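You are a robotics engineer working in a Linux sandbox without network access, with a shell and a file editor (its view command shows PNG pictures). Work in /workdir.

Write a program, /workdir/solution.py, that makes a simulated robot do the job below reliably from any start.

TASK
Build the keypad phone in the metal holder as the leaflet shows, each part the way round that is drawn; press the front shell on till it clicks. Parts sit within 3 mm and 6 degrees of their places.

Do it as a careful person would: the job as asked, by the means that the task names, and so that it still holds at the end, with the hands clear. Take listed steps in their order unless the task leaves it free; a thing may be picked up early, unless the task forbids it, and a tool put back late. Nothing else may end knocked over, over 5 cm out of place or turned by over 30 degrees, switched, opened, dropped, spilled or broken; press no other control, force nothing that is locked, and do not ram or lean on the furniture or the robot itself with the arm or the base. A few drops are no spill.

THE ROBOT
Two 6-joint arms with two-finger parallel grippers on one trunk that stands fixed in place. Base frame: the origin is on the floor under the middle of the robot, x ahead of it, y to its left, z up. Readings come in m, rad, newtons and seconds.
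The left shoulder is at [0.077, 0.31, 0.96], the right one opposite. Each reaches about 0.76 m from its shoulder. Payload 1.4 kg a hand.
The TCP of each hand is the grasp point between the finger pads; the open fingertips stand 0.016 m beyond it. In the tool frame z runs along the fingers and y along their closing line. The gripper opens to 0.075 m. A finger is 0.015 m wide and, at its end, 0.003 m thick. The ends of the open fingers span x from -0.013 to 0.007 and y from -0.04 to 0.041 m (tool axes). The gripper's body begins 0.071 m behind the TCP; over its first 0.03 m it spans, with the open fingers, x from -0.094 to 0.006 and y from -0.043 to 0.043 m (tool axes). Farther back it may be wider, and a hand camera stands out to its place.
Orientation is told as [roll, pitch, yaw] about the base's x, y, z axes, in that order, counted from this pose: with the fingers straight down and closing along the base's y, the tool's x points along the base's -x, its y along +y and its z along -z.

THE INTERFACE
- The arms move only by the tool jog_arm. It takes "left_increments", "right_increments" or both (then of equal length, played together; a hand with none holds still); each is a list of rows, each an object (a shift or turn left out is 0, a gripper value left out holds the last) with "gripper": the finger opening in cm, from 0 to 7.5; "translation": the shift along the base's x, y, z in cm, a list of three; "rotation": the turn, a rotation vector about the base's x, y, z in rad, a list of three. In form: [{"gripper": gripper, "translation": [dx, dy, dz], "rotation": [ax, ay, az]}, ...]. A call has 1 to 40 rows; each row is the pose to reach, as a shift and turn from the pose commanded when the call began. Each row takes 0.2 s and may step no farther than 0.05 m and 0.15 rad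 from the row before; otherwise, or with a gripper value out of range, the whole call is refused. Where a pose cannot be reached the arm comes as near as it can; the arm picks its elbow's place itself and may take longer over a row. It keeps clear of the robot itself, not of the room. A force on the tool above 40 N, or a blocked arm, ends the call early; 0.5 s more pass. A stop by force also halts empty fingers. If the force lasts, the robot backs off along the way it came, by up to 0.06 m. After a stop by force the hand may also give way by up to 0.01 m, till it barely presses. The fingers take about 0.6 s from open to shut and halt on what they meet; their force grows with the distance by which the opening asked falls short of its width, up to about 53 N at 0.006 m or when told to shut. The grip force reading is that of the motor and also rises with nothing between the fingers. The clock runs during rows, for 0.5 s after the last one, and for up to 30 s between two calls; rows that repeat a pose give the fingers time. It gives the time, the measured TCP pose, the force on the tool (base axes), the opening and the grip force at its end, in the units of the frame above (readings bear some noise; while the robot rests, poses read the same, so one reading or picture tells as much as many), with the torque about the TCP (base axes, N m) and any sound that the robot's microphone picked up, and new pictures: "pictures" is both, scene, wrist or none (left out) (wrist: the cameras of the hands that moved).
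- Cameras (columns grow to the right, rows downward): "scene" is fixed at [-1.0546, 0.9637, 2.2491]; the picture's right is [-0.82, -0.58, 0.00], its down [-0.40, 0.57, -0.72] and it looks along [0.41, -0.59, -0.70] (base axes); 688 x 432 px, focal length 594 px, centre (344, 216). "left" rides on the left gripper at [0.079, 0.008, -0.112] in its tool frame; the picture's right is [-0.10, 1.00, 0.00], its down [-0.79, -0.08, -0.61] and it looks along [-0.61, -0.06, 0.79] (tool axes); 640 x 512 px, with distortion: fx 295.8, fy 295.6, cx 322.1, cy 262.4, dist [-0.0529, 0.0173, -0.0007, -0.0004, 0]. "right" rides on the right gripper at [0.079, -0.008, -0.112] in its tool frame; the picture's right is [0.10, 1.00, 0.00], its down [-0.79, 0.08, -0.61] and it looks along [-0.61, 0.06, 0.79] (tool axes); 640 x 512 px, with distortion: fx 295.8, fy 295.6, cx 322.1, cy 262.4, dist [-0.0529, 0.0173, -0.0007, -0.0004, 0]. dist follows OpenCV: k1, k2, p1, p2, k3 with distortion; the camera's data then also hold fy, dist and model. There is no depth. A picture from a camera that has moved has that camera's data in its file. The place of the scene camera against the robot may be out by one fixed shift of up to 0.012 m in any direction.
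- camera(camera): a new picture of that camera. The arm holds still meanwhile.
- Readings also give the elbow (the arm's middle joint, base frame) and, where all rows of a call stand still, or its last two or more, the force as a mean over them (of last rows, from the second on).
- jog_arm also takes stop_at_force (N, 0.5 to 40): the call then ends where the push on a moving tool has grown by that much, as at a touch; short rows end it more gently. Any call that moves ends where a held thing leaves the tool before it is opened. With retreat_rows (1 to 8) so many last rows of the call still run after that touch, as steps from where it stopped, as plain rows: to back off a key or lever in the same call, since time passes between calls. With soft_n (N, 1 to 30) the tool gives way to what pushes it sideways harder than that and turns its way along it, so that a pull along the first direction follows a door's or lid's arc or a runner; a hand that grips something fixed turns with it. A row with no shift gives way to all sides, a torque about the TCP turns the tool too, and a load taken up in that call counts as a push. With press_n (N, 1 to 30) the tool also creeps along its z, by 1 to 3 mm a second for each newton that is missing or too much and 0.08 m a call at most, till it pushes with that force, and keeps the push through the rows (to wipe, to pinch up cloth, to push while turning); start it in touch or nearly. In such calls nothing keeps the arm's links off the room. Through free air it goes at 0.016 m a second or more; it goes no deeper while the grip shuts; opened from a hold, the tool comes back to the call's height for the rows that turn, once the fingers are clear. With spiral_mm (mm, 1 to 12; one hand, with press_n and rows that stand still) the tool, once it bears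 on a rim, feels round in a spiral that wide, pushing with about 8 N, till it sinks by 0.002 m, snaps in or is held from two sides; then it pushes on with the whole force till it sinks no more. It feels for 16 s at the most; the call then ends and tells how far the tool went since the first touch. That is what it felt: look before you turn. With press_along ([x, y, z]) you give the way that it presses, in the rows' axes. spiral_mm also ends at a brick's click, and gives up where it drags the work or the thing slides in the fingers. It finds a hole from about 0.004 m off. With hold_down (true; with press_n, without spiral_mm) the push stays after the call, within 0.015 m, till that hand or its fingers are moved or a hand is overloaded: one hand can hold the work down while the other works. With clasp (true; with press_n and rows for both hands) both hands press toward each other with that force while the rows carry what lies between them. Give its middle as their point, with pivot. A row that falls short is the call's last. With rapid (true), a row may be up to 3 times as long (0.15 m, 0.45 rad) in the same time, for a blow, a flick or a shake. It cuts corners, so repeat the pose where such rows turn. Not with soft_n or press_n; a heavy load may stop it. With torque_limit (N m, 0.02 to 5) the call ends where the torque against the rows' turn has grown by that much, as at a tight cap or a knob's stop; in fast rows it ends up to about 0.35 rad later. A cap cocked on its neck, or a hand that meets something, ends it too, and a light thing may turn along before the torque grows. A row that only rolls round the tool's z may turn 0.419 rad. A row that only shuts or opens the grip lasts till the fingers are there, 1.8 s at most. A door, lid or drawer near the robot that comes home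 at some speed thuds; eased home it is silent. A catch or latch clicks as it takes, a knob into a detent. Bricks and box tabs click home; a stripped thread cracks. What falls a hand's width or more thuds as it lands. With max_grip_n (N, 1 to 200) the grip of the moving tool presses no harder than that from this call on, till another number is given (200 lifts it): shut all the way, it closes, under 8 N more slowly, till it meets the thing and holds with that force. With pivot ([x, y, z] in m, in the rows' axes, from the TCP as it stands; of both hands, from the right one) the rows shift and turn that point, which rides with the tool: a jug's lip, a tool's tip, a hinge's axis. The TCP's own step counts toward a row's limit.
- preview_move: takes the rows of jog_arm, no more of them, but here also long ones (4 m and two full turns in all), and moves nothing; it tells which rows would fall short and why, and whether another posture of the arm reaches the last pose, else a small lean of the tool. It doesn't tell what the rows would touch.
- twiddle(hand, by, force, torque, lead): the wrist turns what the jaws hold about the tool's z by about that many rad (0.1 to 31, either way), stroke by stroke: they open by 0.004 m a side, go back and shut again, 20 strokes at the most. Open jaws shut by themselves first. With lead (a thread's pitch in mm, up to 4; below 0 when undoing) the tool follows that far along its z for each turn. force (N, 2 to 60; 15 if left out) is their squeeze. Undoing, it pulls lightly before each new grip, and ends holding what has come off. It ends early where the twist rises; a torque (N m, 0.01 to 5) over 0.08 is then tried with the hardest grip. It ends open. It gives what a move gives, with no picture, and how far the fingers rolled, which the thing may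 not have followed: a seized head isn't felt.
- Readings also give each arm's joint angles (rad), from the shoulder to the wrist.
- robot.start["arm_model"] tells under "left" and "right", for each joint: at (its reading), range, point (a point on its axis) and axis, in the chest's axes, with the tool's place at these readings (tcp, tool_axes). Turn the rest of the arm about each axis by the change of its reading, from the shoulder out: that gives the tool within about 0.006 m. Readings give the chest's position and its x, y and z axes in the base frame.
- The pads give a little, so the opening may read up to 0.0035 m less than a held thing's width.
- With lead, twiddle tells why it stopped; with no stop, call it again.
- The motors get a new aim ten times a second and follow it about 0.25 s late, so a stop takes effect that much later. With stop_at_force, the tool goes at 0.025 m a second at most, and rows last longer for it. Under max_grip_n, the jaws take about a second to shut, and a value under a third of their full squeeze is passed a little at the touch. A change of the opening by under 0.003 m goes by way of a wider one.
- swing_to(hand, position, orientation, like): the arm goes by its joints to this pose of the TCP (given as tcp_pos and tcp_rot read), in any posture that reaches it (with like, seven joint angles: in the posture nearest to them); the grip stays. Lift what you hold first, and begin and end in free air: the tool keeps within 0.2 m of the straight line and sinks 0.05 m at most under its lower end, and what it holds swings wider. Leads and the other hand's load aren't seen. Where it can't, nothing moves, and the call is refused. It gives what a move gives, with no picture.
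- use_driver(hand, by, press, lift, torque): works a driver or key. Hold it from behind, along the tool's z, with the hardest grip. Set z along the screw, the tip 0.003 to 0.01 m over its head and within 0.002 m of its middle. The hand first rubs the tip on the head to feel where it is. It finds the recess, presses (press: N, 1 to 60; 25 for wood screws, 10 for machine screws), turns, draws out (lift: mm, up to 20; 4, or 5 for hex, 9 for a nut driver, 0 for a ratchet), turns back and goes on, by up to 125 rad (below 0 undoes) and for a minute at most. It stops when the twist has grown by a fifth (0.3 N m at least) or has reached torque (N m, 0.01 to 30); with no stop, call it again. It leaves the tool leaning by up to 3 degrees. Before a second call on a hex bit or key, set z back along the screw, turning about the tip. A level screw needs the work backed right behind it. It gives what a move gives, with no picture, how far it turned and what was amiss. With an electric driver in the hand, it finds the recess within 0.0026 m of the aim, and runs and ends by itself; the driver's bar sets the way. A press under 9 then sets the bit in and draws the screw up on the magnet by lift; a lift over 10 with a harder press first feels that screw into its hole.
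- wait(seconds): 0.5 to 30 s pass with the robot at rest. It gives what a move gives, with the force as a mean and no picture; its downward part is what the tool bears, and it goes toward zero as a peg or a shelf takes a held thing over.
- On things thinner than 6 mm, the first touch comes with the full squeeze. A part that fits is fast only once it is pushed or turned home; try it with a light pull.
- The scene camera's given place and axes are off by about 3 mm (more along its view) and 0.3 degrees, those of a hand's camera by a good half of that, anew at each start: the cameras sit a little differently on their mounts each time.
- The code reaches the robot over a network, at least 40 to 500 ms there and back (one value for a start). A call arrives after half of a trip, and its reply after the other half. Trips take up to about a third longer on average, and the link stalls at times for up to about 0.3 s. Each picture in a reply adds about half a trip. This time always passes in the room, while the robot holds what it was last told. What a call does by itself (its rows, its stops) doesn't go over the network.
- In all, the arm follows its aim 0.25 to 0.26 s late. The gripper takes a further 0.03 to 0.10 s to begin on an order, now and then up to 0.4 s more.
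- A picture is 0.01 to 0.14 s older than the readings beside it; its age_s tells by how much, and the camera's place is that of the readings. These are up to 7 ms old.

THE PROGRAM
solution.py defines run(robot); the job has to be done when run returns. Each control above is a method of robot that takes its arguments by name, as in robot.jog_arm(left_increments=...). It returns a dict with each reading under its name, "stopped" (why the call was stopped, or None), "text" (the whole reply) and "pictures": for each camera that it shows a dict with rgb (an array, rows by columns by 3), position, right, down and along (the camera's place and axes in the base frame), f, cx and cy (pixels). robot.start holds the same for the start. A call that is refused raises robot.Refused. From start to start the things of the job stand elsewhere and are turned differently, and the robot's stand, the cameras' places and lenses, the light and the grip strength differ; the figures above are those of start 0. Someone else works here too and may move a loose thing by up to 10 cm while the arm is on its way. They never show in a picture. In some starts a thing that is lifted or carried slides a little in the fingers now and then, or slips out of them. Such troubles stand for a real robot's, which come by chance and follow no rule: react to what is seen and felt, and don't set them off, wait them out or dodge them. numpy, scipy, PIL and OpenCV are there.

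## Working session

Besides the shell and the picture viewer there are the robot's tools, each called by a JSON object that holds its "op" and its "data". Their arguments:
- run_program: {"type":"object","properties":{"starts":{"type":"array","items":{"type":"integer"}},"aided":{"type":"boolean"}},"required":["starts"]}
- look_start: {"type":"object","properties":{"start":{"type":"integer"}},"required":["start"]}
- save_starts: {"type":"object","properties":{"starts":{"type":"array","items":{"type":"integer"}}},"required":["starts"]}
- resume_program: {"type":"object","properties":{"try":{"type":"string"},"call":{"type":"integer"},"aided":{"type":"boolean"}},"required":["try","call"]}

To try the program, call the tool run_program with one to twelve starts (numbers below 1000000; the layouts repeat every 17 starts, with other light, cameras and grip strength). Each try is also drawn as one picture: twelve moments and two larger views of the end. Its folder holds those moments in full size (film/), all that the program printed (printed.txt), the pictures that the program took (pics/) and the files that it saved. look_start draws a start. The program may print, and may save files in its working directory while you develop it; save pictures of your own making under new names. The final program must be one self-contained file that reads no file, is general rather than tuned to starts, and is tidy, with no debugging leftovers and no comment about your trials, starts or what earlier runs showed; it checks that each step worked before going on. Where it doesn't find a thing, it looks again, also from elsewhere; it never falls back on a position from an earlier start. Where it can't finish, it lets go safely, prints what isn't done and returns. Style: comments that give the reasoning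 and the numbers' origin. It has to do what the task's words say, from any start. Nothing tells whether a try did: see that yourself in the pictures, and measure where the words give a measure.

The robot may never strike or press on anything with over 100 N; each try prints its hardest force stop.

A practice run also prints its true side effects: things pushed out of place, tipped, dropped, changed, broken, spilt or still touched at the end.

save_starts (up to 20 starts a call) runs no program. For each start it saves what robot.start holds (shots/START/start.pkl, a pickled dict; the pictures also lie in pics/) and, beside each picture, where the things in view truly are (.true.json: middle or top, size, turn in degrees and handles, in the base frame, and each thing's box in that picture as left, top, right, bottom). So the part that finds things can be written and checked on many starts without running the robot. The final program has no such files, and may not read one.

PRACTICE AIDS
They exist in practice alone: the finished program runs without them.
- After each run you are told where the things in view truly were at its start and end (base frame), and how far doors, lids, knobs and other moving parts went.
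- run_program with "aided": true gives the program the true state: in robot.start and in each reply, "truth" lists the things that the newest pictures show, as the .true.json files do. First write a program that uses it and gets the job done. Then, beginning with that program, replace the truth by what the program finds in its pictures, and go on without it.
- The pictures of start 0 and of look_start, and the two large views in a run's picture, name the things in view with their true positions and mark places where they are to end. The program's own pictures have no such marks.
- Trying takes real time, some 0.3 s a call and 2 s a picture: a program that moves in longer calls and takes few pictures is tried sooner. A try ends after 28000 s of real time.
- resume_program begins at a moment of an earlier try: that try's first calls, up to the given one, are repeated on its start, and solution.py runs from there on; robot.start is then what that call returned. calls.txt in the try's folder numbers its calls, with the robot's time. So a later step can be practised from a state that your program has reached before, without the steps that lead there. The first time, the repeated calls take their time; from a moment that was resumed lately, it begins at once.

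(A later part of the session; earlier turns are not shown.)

```bash
cd /workdir && wc -l src/*.py && cat dev/mk.sh && cat src/g_job.py
```

```text
  116 src/a_geometry.py
  238 src/b_shapes.py
  241 src/c_vision.py
  319 src/d_arm.py
  257 src/e_world.py
  171 src/f_plan.py
  554 src/g_job.py
 1896 total
#!/bin/bash
# main.py: the clean program; solution.py: the same with debug lines and the recorder
# mk.sh [final | RUN PART [extra.py]]
cd /workdir; cat src/*.py dev/addon.py > dev/dbg.py; cat src/*.py | grep -v '#D$' > dev/main.py
if [ "$1" = final ]; then cp dev/main.py solution.py
elif [ -n "$1" ]; then f=$(ls /workdir/runs/$1*/cp_$2.pkl); sed "s#^RESUME = None#RESUME = '$f'#" dev/dbg.py > solution.py; grep "^CP $(echo $2 | tr _ ' ')" $(dirname $f)/notes.txt; [ -n "$3" ] && cat dev/$3 >> solution.py
else cp dev/dbg.py solution.py; fi
python -c "import ast;ast.parse(open('solution.py').read());ast.parse(open('dev/main.py').read())"


# --------------------------------------------------------------------------
# The job.
# --------------------------------------------------------------------------

GRIP_FORCE = 15          # N; the parts weigh a few grams
MOVED = spread(4, 1.5, 3, 7)             # how far a thing that was nudged is sought around its place
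TIPPED = spread(2, 2, 18, 7)             # and a small part that may lean on its pocket's wall
PUSH = 4.0               # commanded beyond the seat; the arm gives about 1 mm for each newton
BAR = np.array([0, -1.0, 12.8])          # on the front shell, between its windows
SLID = np.diag([2.5, 0.3, 2.5, 0.03, 0.15, 0.03]) ** 2   # how a part can slide between the pads (tool axes)


class Setback(Failure):
    """A step went wrong in a way that another try can mend."""


def lay_out():
    """The holder, the mats, and the parts in the leaflet's order."""
    fixed = (0.1, 0.05)
    holder = Thing('holder', holder_shape(), PLATE, fixed)
    rear = Part('rear shell', rear_shape(), holder, (0, 0, 0), 4,
                [(0.6,), (1.4,), (6, 53, 50, 12), (6, -53, 50, 12)], lying=(6, 10))
    board = Part('main board', board_shape(), rear, (0, 0, 9.1), 3.1, [(-3,), (0.3,)])
    battery = Part('battery', battery_shape(), rear, (0, -24.05, 1.2), 3, [(2.9,), (3.6,)])
    torch = Part('torch', torch_shape(), rear, (0, 48.15, 1.2), 3, [(2.9,), (3.6,)])
    speaker = Part('loudspeaker', speaker_shape(), rear, (0, 14.1, 1.2), 3, [(2.9,), (3.6,)])
    motor = Part('motor', motor_shape(), rear, (9.5, 32.1, 1.2), 3, [(2.9,), (3.6,)])
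    lens = Part('rear camera', lens_shape(), rear, (-9.5, 32.1, 1.2), 3, [(2.9,), (3.6,)])
    earpiece = Part('earpiece', earpiece_shape(), board, (0, 49.5, 1.25), 2.7, [(2.3,), (1.6,)])
    display = Part('display', display_shape(), board, (0, 20.3, 1.25), 2, [(1.1,), (1.9,)])
    keypad = Part('keypad', keypad_shape(), board, (0, -29, 1.25), 2, [(1.1,), (1.9,)])
    front = Part('front shell', front_shape(), rear, (0, 0, 4), 9, [(6,), (8.6,)], height=MAT + 2, lying=(5, 4))
    mats = []
    for name, length, homes in (
            ('left mat', 270, {rear: (50, -65), battery: (-45, -90), speaker: (-45, -10), lens: (-45, 45),
                               motor: (-45, 100), torch: (40, 60)}),
            ('right mat', 290, {board: (-50, -80), display: (45, -100), earpiece: (45, -25), keypad: (45, 55),
                                front: (-50, 75)})):
        stands = [(*home, *(0.7 * part.shape.size[[1, 0] if part in (speaker, torch) else [0, 1]]))
                  for part, home in homes.items() if part is not front]
        mats.append(Thing(name, mat_shape(length, stands), TABLE, fixed))
        for part, home in homes.items():
            part.home = mats[-1], flat(*home, (MAT if part is front else STAND) - TABLE)
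    crosswise = [flat(yaw=side * angle * DEGREE) for side in (-1, 1) for angle in (90, 78, 102, 66, 114)]
    rear.rests = [(holder, turn) for turn in crosswise]
    for part, stand in ((battery, battery), (display, display), (front, board), (board, board), (keypad, keypad)):
        part.rests = [(stand.home[0], stand.home[1] @ turn) for turn in crosswise]
    eighths = [k * math.pi / 4 for k in range(8)]
    for part in (earpiece, display, keypad):     # the board's stand is free by then, and both arms reach it
        part.rests += [(board.home[0], board.home[1] @ flat(yaw=yaw)) for yaw in eighths]
    for part in (torch, speaker, motor, lens):
        part.pad = battery, (0, 8, 6.7)
    earpiece.pad = board, (0, 21, 1.25)
    for part in (torch, speaker, motor, lens, earpiece):
        part.rests += [(part.pad[0], flat(*part.pad[1], yaw)) for yaw in eighths]
    return holder, mats, [rear, battery, torch, speaker, motor, lens, board, earpiece, display, keypad, front]


class Job:
    def __init__(self, robot):
        self.robot = robot
        self.holder, self.mats, self.parts = lay_out()
        self.rear, self.motor, self.front = (self.parts[k] for k in (0, 4, -1))
        # Large things are sought first: they explain edges that small ones might be taken for.
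        by_size = sorted(self.parts, key=lambda part: -norm(part.shape.size))
        self.world = World(robot, [self.holder] + by_size[:3] + self.mats + by_size[3:])
        self.busy = list(self.world.arms)        # the arms that are not parked
        self.hold = self.taken_from = None       # the last part's move, and where the part lay
        self.is_gauged = False                   # whether a touch has told how the part lies in the fingers
        self.unseen = 0                          # pictures in a row that did not show it there
        self.peels, self.is_peeled = 0, False    # see peel()

    def park(self, arm):
        arm.go(hand_pose(280, -430 * arm.chain.mirror, 920), look=False)
        self.busy.remove(arm)

    def make_way(self, arm):
        for other in [other for other in self.busy if other is not arm]:
            self.park(other)

    def is_clear(self, arm, goal):
        self.make_way(arm)
        return arm.is_clear(goal)

    def go(self, arm, goal, opening=None):
        """Moves one arm, with the other out of its way, and looks."""
        self.make_way(arm)
        self.busy = [arm]
        arm.go(goal, opening)
        self.look(arm)
        self.note('go', twist(inv(arm.tool()[0]) @ goal)[:3] @ goal[:3, :3].T * -1)  #D

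    def note(self, *words):  #D
        np.set_printoptions(precision=2, suppress=True, linewidth=200)  #D
        print(f'[{self.robot.n} {self.world.arm.reply["time"]:.0f}s {self.world.arm.side[0]}]', *words, '|', ' '.join(f'{t.name[:6]}:{t.fit.share:.2f}/{t.fit.cost:.0f}' for t in self.world.things if t.fit))  #D
#D
    def look(self, arm):
        self.world.look(arm)
        if arm.opening > 8 and not any(part.hand is arm for part in self.parts):
            self.world.calibrate()

    # ---- finding ----

    def reach(self, point, tip, arm=None):
        """An arm and a pose, as upright as may be, that bring a point of the tool to a point in the room."""
        arms = [arm] if arm else sorted(self.world.arms, key=lambda arm: norm(point[:2] - arm.chain.points[0, :2]))
        for arm, lean in itertools.product(arms, LEANS):
            outward = point[:2] - arm.chain.points[0, :2]
            goal = hand_pose(*point, 0.6 * math.atan2(outward[1], outward[0]), lean) @ inv(flat(*tip))
            joints = arm.chain.inverse(goal)
            if arm.chain.slack(joints) > 0.1 and joints[2] > 0.6 and self.is_clear(arm, goal):
                return arm, goal
        return None, None

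    def view(self, point, distance, arm=None, ahead=0):
        """Looks at a point along the fingers, or with the hand so far ahead of it; False if no arm gets there."""
        arm, goal = self.reach(point, (ahead, 0, distance), arm)
        if arm:
            self.go(arm, goal, 75)
        return arm is not None

    def is_free(self, thing, pose):
        """Whether a thing that is sought can lie at a pose."""
        if thing in self.mats:
            return self.holder.known and (pose[1, 3] > self.world.pose(self.holder)[1, 3]) == (thing is self.mats[0])
        return not any(norm((self.world.pose(other) - pose)[:2, 3]) < 5 for other in self.parts
                       if other.known and other.fit and other.shape.is_small)

    def notice(self):
        """Seeks all that is still unknown in the newest picture."""
        for thing in self.world.things:
            if not thing.known and self.world.seek(thing, functools.partial(self.is_free, thing)):
                self.note('found', thing.name, self.world.pose(thing)[:3, 3], round(yaw_of(self.world.pose(thing)) / DEGREE, 1), round(tilt_of(self.world.pose(thing)) / DEGREE, 1), thing.fit.shares)  #D
                if thing in self.mats and self.world.pose(thing)[0, 1] < 0:
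                    self.world.turn(thing, math.pi)

    def find(self, thing, around):
        """Looks over the bench, outward from a point, from high up and then from nearer."""
        grid = [np.array([x, y, STAND]) for x in (270, 380, 490, 590) for y in range(-280, 321, 150)]
        grid.sort(key=lambda point: norm(point - around))
        views = [(around, 130), (around, 65)] + [(point, 130) for point in grid[:4]]
        views += [(point, 65) for point in grid[:6]] + [(point, 110) for point in grid[4:]]
        for point, distance in views:
            if not thing.known and self.view(point, distance):
                self.notice()
        if not thing.known:
            raise Failure(f'the {thing.name} is nowhere to be seen')

    def survey(self):
        """Each arm learns its errors at the holder, then looks over its mat."""
        self.find(self.holder, np.array([430, 30, STAND]))
        for arm in sorted(self.world.arms, key=lambda arm: arm not in self.busy):
            for ahead, aside in ((0, 0), (-70, 140), (50, 140)):
                if self.view(self.world.pose(self.holder)[:3, 3] + [ahead, -aside * arm.chain.mirror, 0], 130, arm):
                    self.notice()
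        for part in self.parts:
            mat, home = part.home
            if mat.known:
                self.check_mat(mat)
                stand = (self.world.pose(mat) @ home)[:3, 3]
                # Things get moved by 10 cm at most: what was found farther off is in doubt.
                part.known &= part is self.rear or norm(self.world.pose(part)[:3, 3] - stand) < 130
                if not part.known and self.view(stand, 65):
                    self.notice()

    def check_mat(self, mat):
        """A mat has few edges. Where most of its parts lie aside of their stands, it is misjudged."""
        shifts = [mapped(inv(self.world.pose(mat)), self.world.pose(part)[:3, 3]) - part.home[1][:3, 3]
                  for part in self.parts[1:-1] if part.known and part.home[0] is mat]
        if len(shifts) > 2 and norm(shift := np.median(shifts, 0)[:2]) > 8:
            self.note('MAT', shift)  #D
            self.world.kalman.reset(mat.estimate, self.world.pose(mat) @ flat(*shift), spread(3, 0.1, 0.05, 1))

    # ---- moving a part ----

    def lying(self, part):
        """A loose part's pose. A tilt within the fit's errors is taken for none."""
        pose = self.world.pose(part)
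        return levelled(pose) if tilt_of(pose) < 3 * DEGREE else pose

    def confirm(self, part):
        """Makes sure that the newest picture shows a loose part where it is thought to be."""
        if not part.fit and not self.world.retrace(part, (MOVED, TIPPED) if part.shape.is_small else (MOVED,)):
            part.known = False
            self.notice()
            raise Setback(f'the {part.name} is not where it was')

    def holds(self, part):
        """The fingers shut all the way when a part slips out."""
        return part.hand is not None and part.hand.opening > 0.5 * min(part.shape.size[:2])

    def confirm_held(self, part):
        """Makes sure that the part is in the hand, and measures it anew if it has slid."""
        if not self.holds(part):
            raise Setback(f'the {part.name} has slipped out')
        share = part.fit.share if part.fit and part.fit.cost < 14 else 0
        into_part = adjoint(inv(part.estimate.value))
        # It counts as slid only if it fits clearly better elsewhere.
        if share < 0.8 and self.world.track(part, into_part @ SLID @ into_part.T, max(0.62, share + 0.18)):
            self.is_gauged = False
            self.note('slid', twist(self.hold.grip.pose @ part.estimate.value), share)  #D
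        self.unseen = 0 if part.fit else self.unseen + 1
        if not part.fit: self.note('unseen')  #D
        if self.unseen > 2:
            raise Setback(f'the {part.name} is not to be seen in the fingers')

    def pick(self, part, move):
        arm, grip, world = move.arm, move.grip, self.world
        opening = min(75, grip.width + 2 * move.gaps[0])
        planned = self.lying(part)
        self.go(arm, raised(planned @ grip.pose, 50), max(opening, 40))
        self.confirm(part)
        mat, home = part.home
        if part is self.rear:
            self.notice()        # it may lie across another part
        elif part.shape.is_small and mat.known:
            # Pictures leave a small part's height in doubt by 2 mm; the stand under it does not.
            offset = inv(world.pose(mat) @ home) @ world.pose(part)
            if norm(offset[:3, 3]) < 7 and offset[2, 3] > -4:
                self.note('stand', offset[:3, 3])  #D
                world.pin(part, mat, home @ flat(*offset[:2, 3], 0, yaw_of(offset)), spread(50, 0.1, 0.3, 50))
        if np.abs(mapped(planned, part.shape.corners) - mapped(self.lying(part), part.shape.corners)).max() > 8:
            raise Setback(f'the {part.name} has moved')

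        def off_grip():
            """How far the fingertips are from the grip: along the pads, across them, and up."""
            goal = self.lying(part) @ grip.pose
            miss = mapped(arm.tool()[0], FINGERTIP) - mapped(goal, FINGERTIP)
            return np.abs(miss @ flat(yaw=yaw_of(goal))[:3, :3])

        def approach(height):
            self.go(arm, raised(self.lying(part) @ grip.pose, height), opening)
            self.confirm(part)
            return off_grip()

        hover = part.shape.size[2] - grip.tip + 3 + max(part.shape.size) / 2 * math.sin(tilt_of(self.lying(part)))
        approach(hover + 6)
        for _ in range(4):
            miss = approach(hover)
            self.note('hover', miss)  #D
            if miss[0] < 2.5 and miss[1] < 0.5 * move.gaps[0]:
                break
        for attempt in range(9):
            miss = approach(0)
            self.note('down', miss)  #D
            if (miss < np.array([1.3, 1.0, 0.5]) * (1 + 0.15 * attempt)).all():
                arm.grip(0, max_grip_n=GRIP_FORCE)
                self.note('crept', off_grip())  #D
                if off_grip()[2] < 1.1 + 0.06 * attempt + (part.shape.size[0] > 40):    # the arm may have crept meanwhile
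                    break
                arm.grip(opening)
                world.kalman.loosen(part.estimate, spread(1, 0.2, 1, 3))
        else:
            raise Setback(f'the fingers do not get down around the {part.name}')
< truncated lines 274-290 >
...rt.estimate.value)), twist(inv(before) @ part.estimate.value))  #D

    def lying_under(self, part):
        """Another part that this one lies across, or None."""
        for other in self.parts:
            if other.known and other is not part:
                points = mapped(inv(self.world.pose(part)) @ self.world.pose(other), other.shape.points)
                if (np.abs(points[:, :2]) < part.shape.size[:2] / 2).all(1).any():
                    return other
        return None

    def peel(self, part, under):
        """Lifts a part off another, whose ribs may be caught in it.

        It is rolled about its long edge, which meanwhile holds the other down.
        Each new try rolls farther and presses harder.
        """
        arm, world = part.hand, self.world
        side = np.sign((inv(world.pose(part)) @ world.pose(under))[0, 3])
        edge = inv(arm.tool()[0]) @ world.pose(part) @ flat(side * part.shape.size[0] / 2)
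        angle, push = min(14 + 3 * self.peels, 20) * DEGREE, min(6 + 3 * self.peels, 12)
        self.peels += 1
        stages = [(0, 0), (0, -push), (angle / 2, -push), (angle, -push), (angle, 16), (0, 28)]
        path = [raised(arm.command @ edge @ motion([0, 0, 0, 0, side * roll, 0]) @ inv(edge), height)
                for a, b in itertools.pairwise(stages) for roll, height in np.linspace(a, b, 7)[1:]]
        arm.follow(path, look=True)
        self.look(arm)
        self.confirm_held(part)
        if not under.fit and not world.track(under, MOVED):
            under.known = False
            raise Setback(f'the {under.name} has come up with the {part.name}')
        self.is_peeled = True

    def offsets(self, part, base, place):
        """Where the corners of the part's underside are, from their places."""
        corners = part.shape.corners
        return mapped(inv(self.world.pose(base) @ place) @ self.world.pose(part), corners) - corners

    def miss(self, part, move):
        """How far the held part's worst corner is aside of its place, and how high the part is."""
        self.confirm_held(part)
        slide = twist(move.grip.pose @ part.estimate.value)
        if move.seating and (norm(slide[:3]) > 5 or norm(slide[3:]) > 12 * DEGREE):
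            raise Setback(f'the {part.name} has slid in the fingers')
        offsets = self.offsets(part, move.base, move.place)
        self.note('at', offsets.mean(0), norm(offsets[:, :2], axis=1).max().round(2), np.sqrt(np.diag(self.world.kalman.doubt(self.world.relative(self.world.locate(move.base), part)[1]))[:3]), move.arm.reply[move.arm.side + '_ft_force'])  #D
        return norm(offsets[:, :2], axis=1).max(), offsets[:, 2].mean()

    def carry(self, part, move, height):
        """Brings the held part to a height over its place."""
        self.go(move.arm, raised(self.world.pose(move.base) @ move.place @ inv(part.estimate.value), height))
        return self.miss(part, move)

    def touch_down(self, part, move):
        """Brings the held part down on a stand or a pad.

        One picture cannot tell a small part's distance from the camera; the
        height of what it touches does.
        """
        self.carry(part, move, 15)
        for attempt in range(8):
            aside, height = self.carry(part, move, 3)
            # A stand is 0.7 times as wide as its part; a pad is wider than it.
            tolerance = 4 if move.base in self.parts else (0.15 + 0.01 * attempt) * min(*part.shape.size[:2], 15) + 0.3
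            if aside < tolerance:
                move.arm.sink(height + PUSH + 1)
                self.look(move.arm)
                self.confirm_held(part)
                heights = self.offsets(part, move.base, move.place)[:, 2]
                self.note('TOUCH', heights, move.arm.reply[move.arm.side + '_ft_force'])  #D
                # Its lowest corner touches; as the arm is soft, a tilted part is turned half way back.
                self.world.pin(part, move.base, raised(move.place, np.ptp(heights) / 4), spread(50, 0.15, 50, 50))
                self.is_gauged = True
                if self.miss(part, move)[0] < 1.3 * tolerance:
                    return
        raise Setback(f'the {part.name} does not come down where it should')

    def insert(self, part, move):
        """Sets the held part into its seat. Each try begins above the guides."""
        arm, world = move.arm, self.world

        def is_down(limit):
            world.kalman.loosen(move.base.estimate, spread(0.08, 0.01, 0.01, 0.05))     # it has play too
            self.look(arm)
            if part is self.front and self.has_clicked():
                return True
            aside, height = self.miss(part, move)
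            return height < limit and aside < 1

        hover = part.entry + 1.5
        if not part.pad:
            self.carry(part, move, hover + 16)
            self.carry(part, move, hover + 4)
        for attempt in range(12):
            if part.pad and not self.is_gauged:
                self.touch_down(part, move.onto(*part.pad))
                self.note('tips', mapped(inv(part.estimate.value), FINGERTIP)[2].round(2), move.grip.tip)  #D
                # Fingertips that reach this far down would land on the pocket's walls.
                if mapped(inv(part.estimate.value), FINGERTIP)[2] < part.entry - 1.7:
                    self.release(part, GAPS[1])
                    raise Setback(f'the {part.name} sits too deep in the fingers')
                self.carry(part, move, hover + 5)
            aside, height = self.carry(part, move, hover)
            if aside > 0.6 + 0.06 * attempt or (part.pad and not self.is_gauged):
                continue
            arm.sink(height + (2 * PUSH if part is self.front else PUSH))
            self.note('sunk')  #D
            if is_down(1.0):
                return
            offset = world.pose(move.base)[:3, :3] @ move.place[:3, :3] @ self.offsets(part, move.base, move.place).mean(0)
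            if norm(offset[:2]) < 1.8:
                arm.rub(-np.r_[offset[:2], 2])
                self.note('rubbed')  #D
                # Below the chamfer, what holds it up is the fingertips: it will drop the rest.
                if is_down(np.clip(part.entry - 1.3, 1, 3)):
                    return
        raise Setback(f'the {part.name} does not go into its place')

    def release(self, part, gap):
        """Opens the fingers by a gap and draws them straight up."""
        arm = part.hand
        self.world.hand_over(part, None)
        arm.grip(arm.opening + 0.5 + 2 * gap)        # the pads had given by 0.5 mm
        self.world.kalman.loosen(part.estimate, spread(0.5, 0.6, 2, 1.5))
        arm.follow(arm.rise(25), look=True)
        self.look(arm)

    def seat_near(self, part):
        """Of the seats that are the same to a part, the one it is nearest to; and its corners' offsets."""
        return min(((seat, self.offsets(part, part.parent, seat)) for seat in part.seats), key=lambda pair: norm(pair[1]))

    def check_seat(self, part):
        """Looks at a part that was put in from more nearly above: one view cannot tell high from near."""
        world = self.world
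        self.view(world.pose(part)[:3, 3], 45, world.arm, ahead=30)
        self.confirm(part)
        seat, offsets = self.seat_near(part)
        self.note('SEAT', part.name, offsets.mean(0), norm(offsets[:, :2], axis=1).max().round(2), offsets[:, 2])  #D
        # The front shell may still ride on its catches. What comes out alike again and again is a bias
        # of the pictures, so the limits grow, though not to the 3 mm that the task allows.
        slack = 0.3 * min(part.checks, 3)
        part.checks += 1
        if (norm(offsets[:, :2], axis=1).max() > 1.6 + slack
                or offsets[:, 2].max() > (3.5 if part is self.front else 1.45 + slack)):
            return False
        # From here on it is a landmark for its base, within the pocket's play.
        size = norm(part.shape.size[:2])
        world.kalman.loosen(part.estimate, spread(0.1, 0.2, 20 / size, 10 / size))
        world.pin(part, part.parent, seat, spread(0.3, 2 if part is self.front else 0.2, 15 / size, 40 / size))
        return True

    def way_back(self, part):
        """The move that lays the held part down again: on its pad, where it lay, or from the phone onto its stand."""
        if part.pad:
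            return self.hold.onto(*part.pad) if self.hold.seating else self.hold
        arm, grip, gap = self.hold.arm, self.hold.grip, self.hold.gaps[0]
        place = inv(self.world.pose(self.holder)) @ self.taken_from
        mat, home = part.home
        if mat.known and part is not self.rear and (np.abs(place[:2, 3]) < self.rear.shape.size[:2] / 2).all():
            places = [home @ flat(yaw=quarter * math.pi / 2) for quarter in range(4)]
            for move in Planner(self.world, part).moves(self.taken_from, mat, places, False):
                if move.arm is arm and move.grip is grip:
                    return move
        return Move(arm, grip, (gap, gap), self.holder, place, False, 0)

    def recover(self, part):
        """After a setback: what is still held is laid down again, and the hand goes up."""
        arm = part.hand or self.world.arm
        if self.holds(part):
            back = self.way_back(part)
            with contextlib.suppress(Setback, Stopped):
                self.touch_down(part, back)
                return self.release(part, back.gaps[1])
            # Failing that, the tool goes to where it would be with the part as it was taken.
            with contextlib.suppress(Stopped):
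                for height in (15, 5, 1) if self.holds(part) else ():
                    self.go(arm, raised(self.world.pose(back.base) @ back.place @ back.grip.pose, height))
        if part.hand:
            self.release(part, 2.5)
        elif arm.reading[2, 3] < TRANSIT:
            arm.follow(arm.rise(25), look=True)
            self.look(arm)

    def advance(self, part):
        """Takes a part one move further: onto a stand for a new grip, or into its seat."""
        mat, home = part.home
        if part is self.motor and mat.known:         # it is round, but laid out square to its mat
            self.world.turn(part, yaw_of(inv(self.world.pose(part)) @ self.world.pose(mat)))
        move = Planner(self.world, part).plan(self.lying(part), self.is_clear)
        if move is None:
            self.find(mat, self.world.pose(part)[:3, 3])     # its stands may help
            part.known = False
            raise Setback(f'no grip on the {part.name} takes it to its seat')
        self.note('PLAN', part.name, move.arm.side, 'lean', round(move.grip.lean / DEGREE), 'tip', move.grip.tip, 'width', move.grip.width, 'gaps', move.gaps, 'to', move.base.name, round(yaw_of(move.place) / DEGREE), 'yaw', round(move.arm.chain.heading(self.lying(part) @ move.grip.pose)[1] / DEGREE), 'cost', round(move.cost, 1))  #D
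        move.grip.cost += 0.7        # should this fail, other grips get their turn
        self.pick(part, move)
        if move.seating:
            self.insert(part, move)
        else:
            self.touch_down(part, move)
        self.release(part, move.gaps[1])

    def has_clicked(self):
        return any(arm.clicked for arm in self.world.arms)

    def install(self, part):
        for arm in self.world.arms:
            arm.clicked = False
        for _ in range(14):
            try:
                mat, home = part.home
                self.find(part, self.world.pose(part)[:3, 3] if part.estimate.value[2, 3] else
                          (self.world.pose(mat) @ home)[:3, 3])
                if np.abs(self.seat_near(part)[1]).max() < 4:
                    # A front shell that has clicked must not be lifted: the whole phone would come along.
                    if self.check_seat(part) or (part is self.front and self.has_clicked()):
                        part.installed = True
                        return
                    print(f'Trying again: the {part.name} is not down in its seat.')
                self.advance(part)
            except (Setback, Stopped) as setback:
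                print(f'Trying again: {setback}.')
                self.setbacks = getattr(self, 'setbacks', 0) + 1  #D
                if self.setbacks > LIMIT: raise Failure('too many setbacks')  #D
                self.recover(part)
        raise Failure(f'the {part.name} could not be fitted')

    def snap(self):
        """Unless it clicked when it was pushed on, presses the front shell with the shut fingertips."""
        world, front = self.world, self.front
        if self.has_clicked():
            return
        arm, goal = self.reach(mapped(world.pose(front), BAR), FINGERTIP)
        if arm is None:
            raise Failure('the front shell is out of reach')
        hold = inv(world.pose(front)) @ goal
        for depth in (12, 22, 32):       # each mm gives 0.5 to 1 N
            for height in (25, 8, 3, 3, 3, 3):
                self.go(arm, raised(world.pose(front) @ hold, height), 0)
                self.confirm(front)
                miss = mapped(inv(world.pose(front)) @ arm.tool()[0], FINGERTIP) - BAR
                self.note('over', miss)  #D
                if height == 3 and norm(miss[:2]) < 2:
                    break
            arm.sink(miss[2] + depth)
            self.note('PRESS', depth, arm.clicked, arm.reply[arm.side + '_ft_force'], mapped(inv(world.pose(front)) @ arm.tool()[0], FINGERTIP) - BAR)  #D
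            world.kalman.loosen(front.estimate, spread(0.3, 1.5, 1, 0.3))
            arm.follow(arm.rise(25), look=True)
            self.look(arm)
            self.note('after', twist(inv(world.pose(front.parent) @ front.seats[0]) @ world.pose(front)))  #D
            if self.has_clicked():
                return
        raise Failure('the front shell does not click')

    def withdraw(self):
        """Lays down what is still held and takes the hands away."""
        steps = [functools.partial(self.recover, part) for part in self.parts if part.hand]
        for step in steps + [functools.partial(self.park, arm) for arm in self.busy]:
            try:
                step()
            except (Failure, self.robot.Refused) as failure:
                print(f'While withdrawing: {failure}.')


def run(robot):
    job = Job(robot)
    job = restore(job)  #D
    if job.holder.known: job.survey = lambda: None  #D
    try:
        job.survey()
        for part in job.parts:
            if part.installed: continue  #D
            checkpoint(job, part.name)  #D
            job.install(part)
        checkpoint(job, 'press')  #D
        job.snap()
        print('The phone is built, and its front shell has clicked on.')
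    except (Failure, robot.Refused) as failure:
        undone = [f'fitting the {part.name}' for part in job.parts if not part.installed]
        print(f'Giving up: {failure}. Not done: {", ".join(undone + ["pressing the front shell on"])}.')
    finally:
        job.withdraw()
```

```bash
cd /workdir && sed -n 270,294p src/g_job.py && bash dev/mk.sh && grep -n "^LIMIT" dev/addon.py
```

```text
            arm.follow(arm.rise(22), look=True)
            self.look(arm)
            self.confirm_held(part)
        self.note('lifted', round(arm.opening, 2), twist(inv(grip.pose) @ inv(part.estimate.value)), twist(inv(before) @ part.estimate.value))  #D

    def lying_under(self, part):
        """Another part that this one lies across, or None."""
        for other in self.parts:
            if other.known and other is not part:
                points = mapped(inv(self.world.pose(part)) @ self.world.pose(other), other.shape.points)
                if (np.abs(points[:, :2]) < part.shape.size[:2] / 2).all(1).any():
                    return other
        return None

    def peel(self, part, under):
        """Lifts a part off another, whose ribs may be caught in it.

        It is rolled about its long edge, which meanwhile holds the other down.
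        Each new try rolls farther and presses harder.
        """
        arm, world = part.hand, self.world
        side = np.sign((inv(world.pose(part)) @ world.pose(under))[0, 3])
        edge = inv(arm.tool()[0]) @ world.pose(part) @ flat(side * part.shape.size[0] / 2)
        angle, push = min(14 + 3 * self.peels, 20) * DEGREE, min(6 + 3 * self.peels, 12)
        self.peels += 1
6:LIMIT = 6
```

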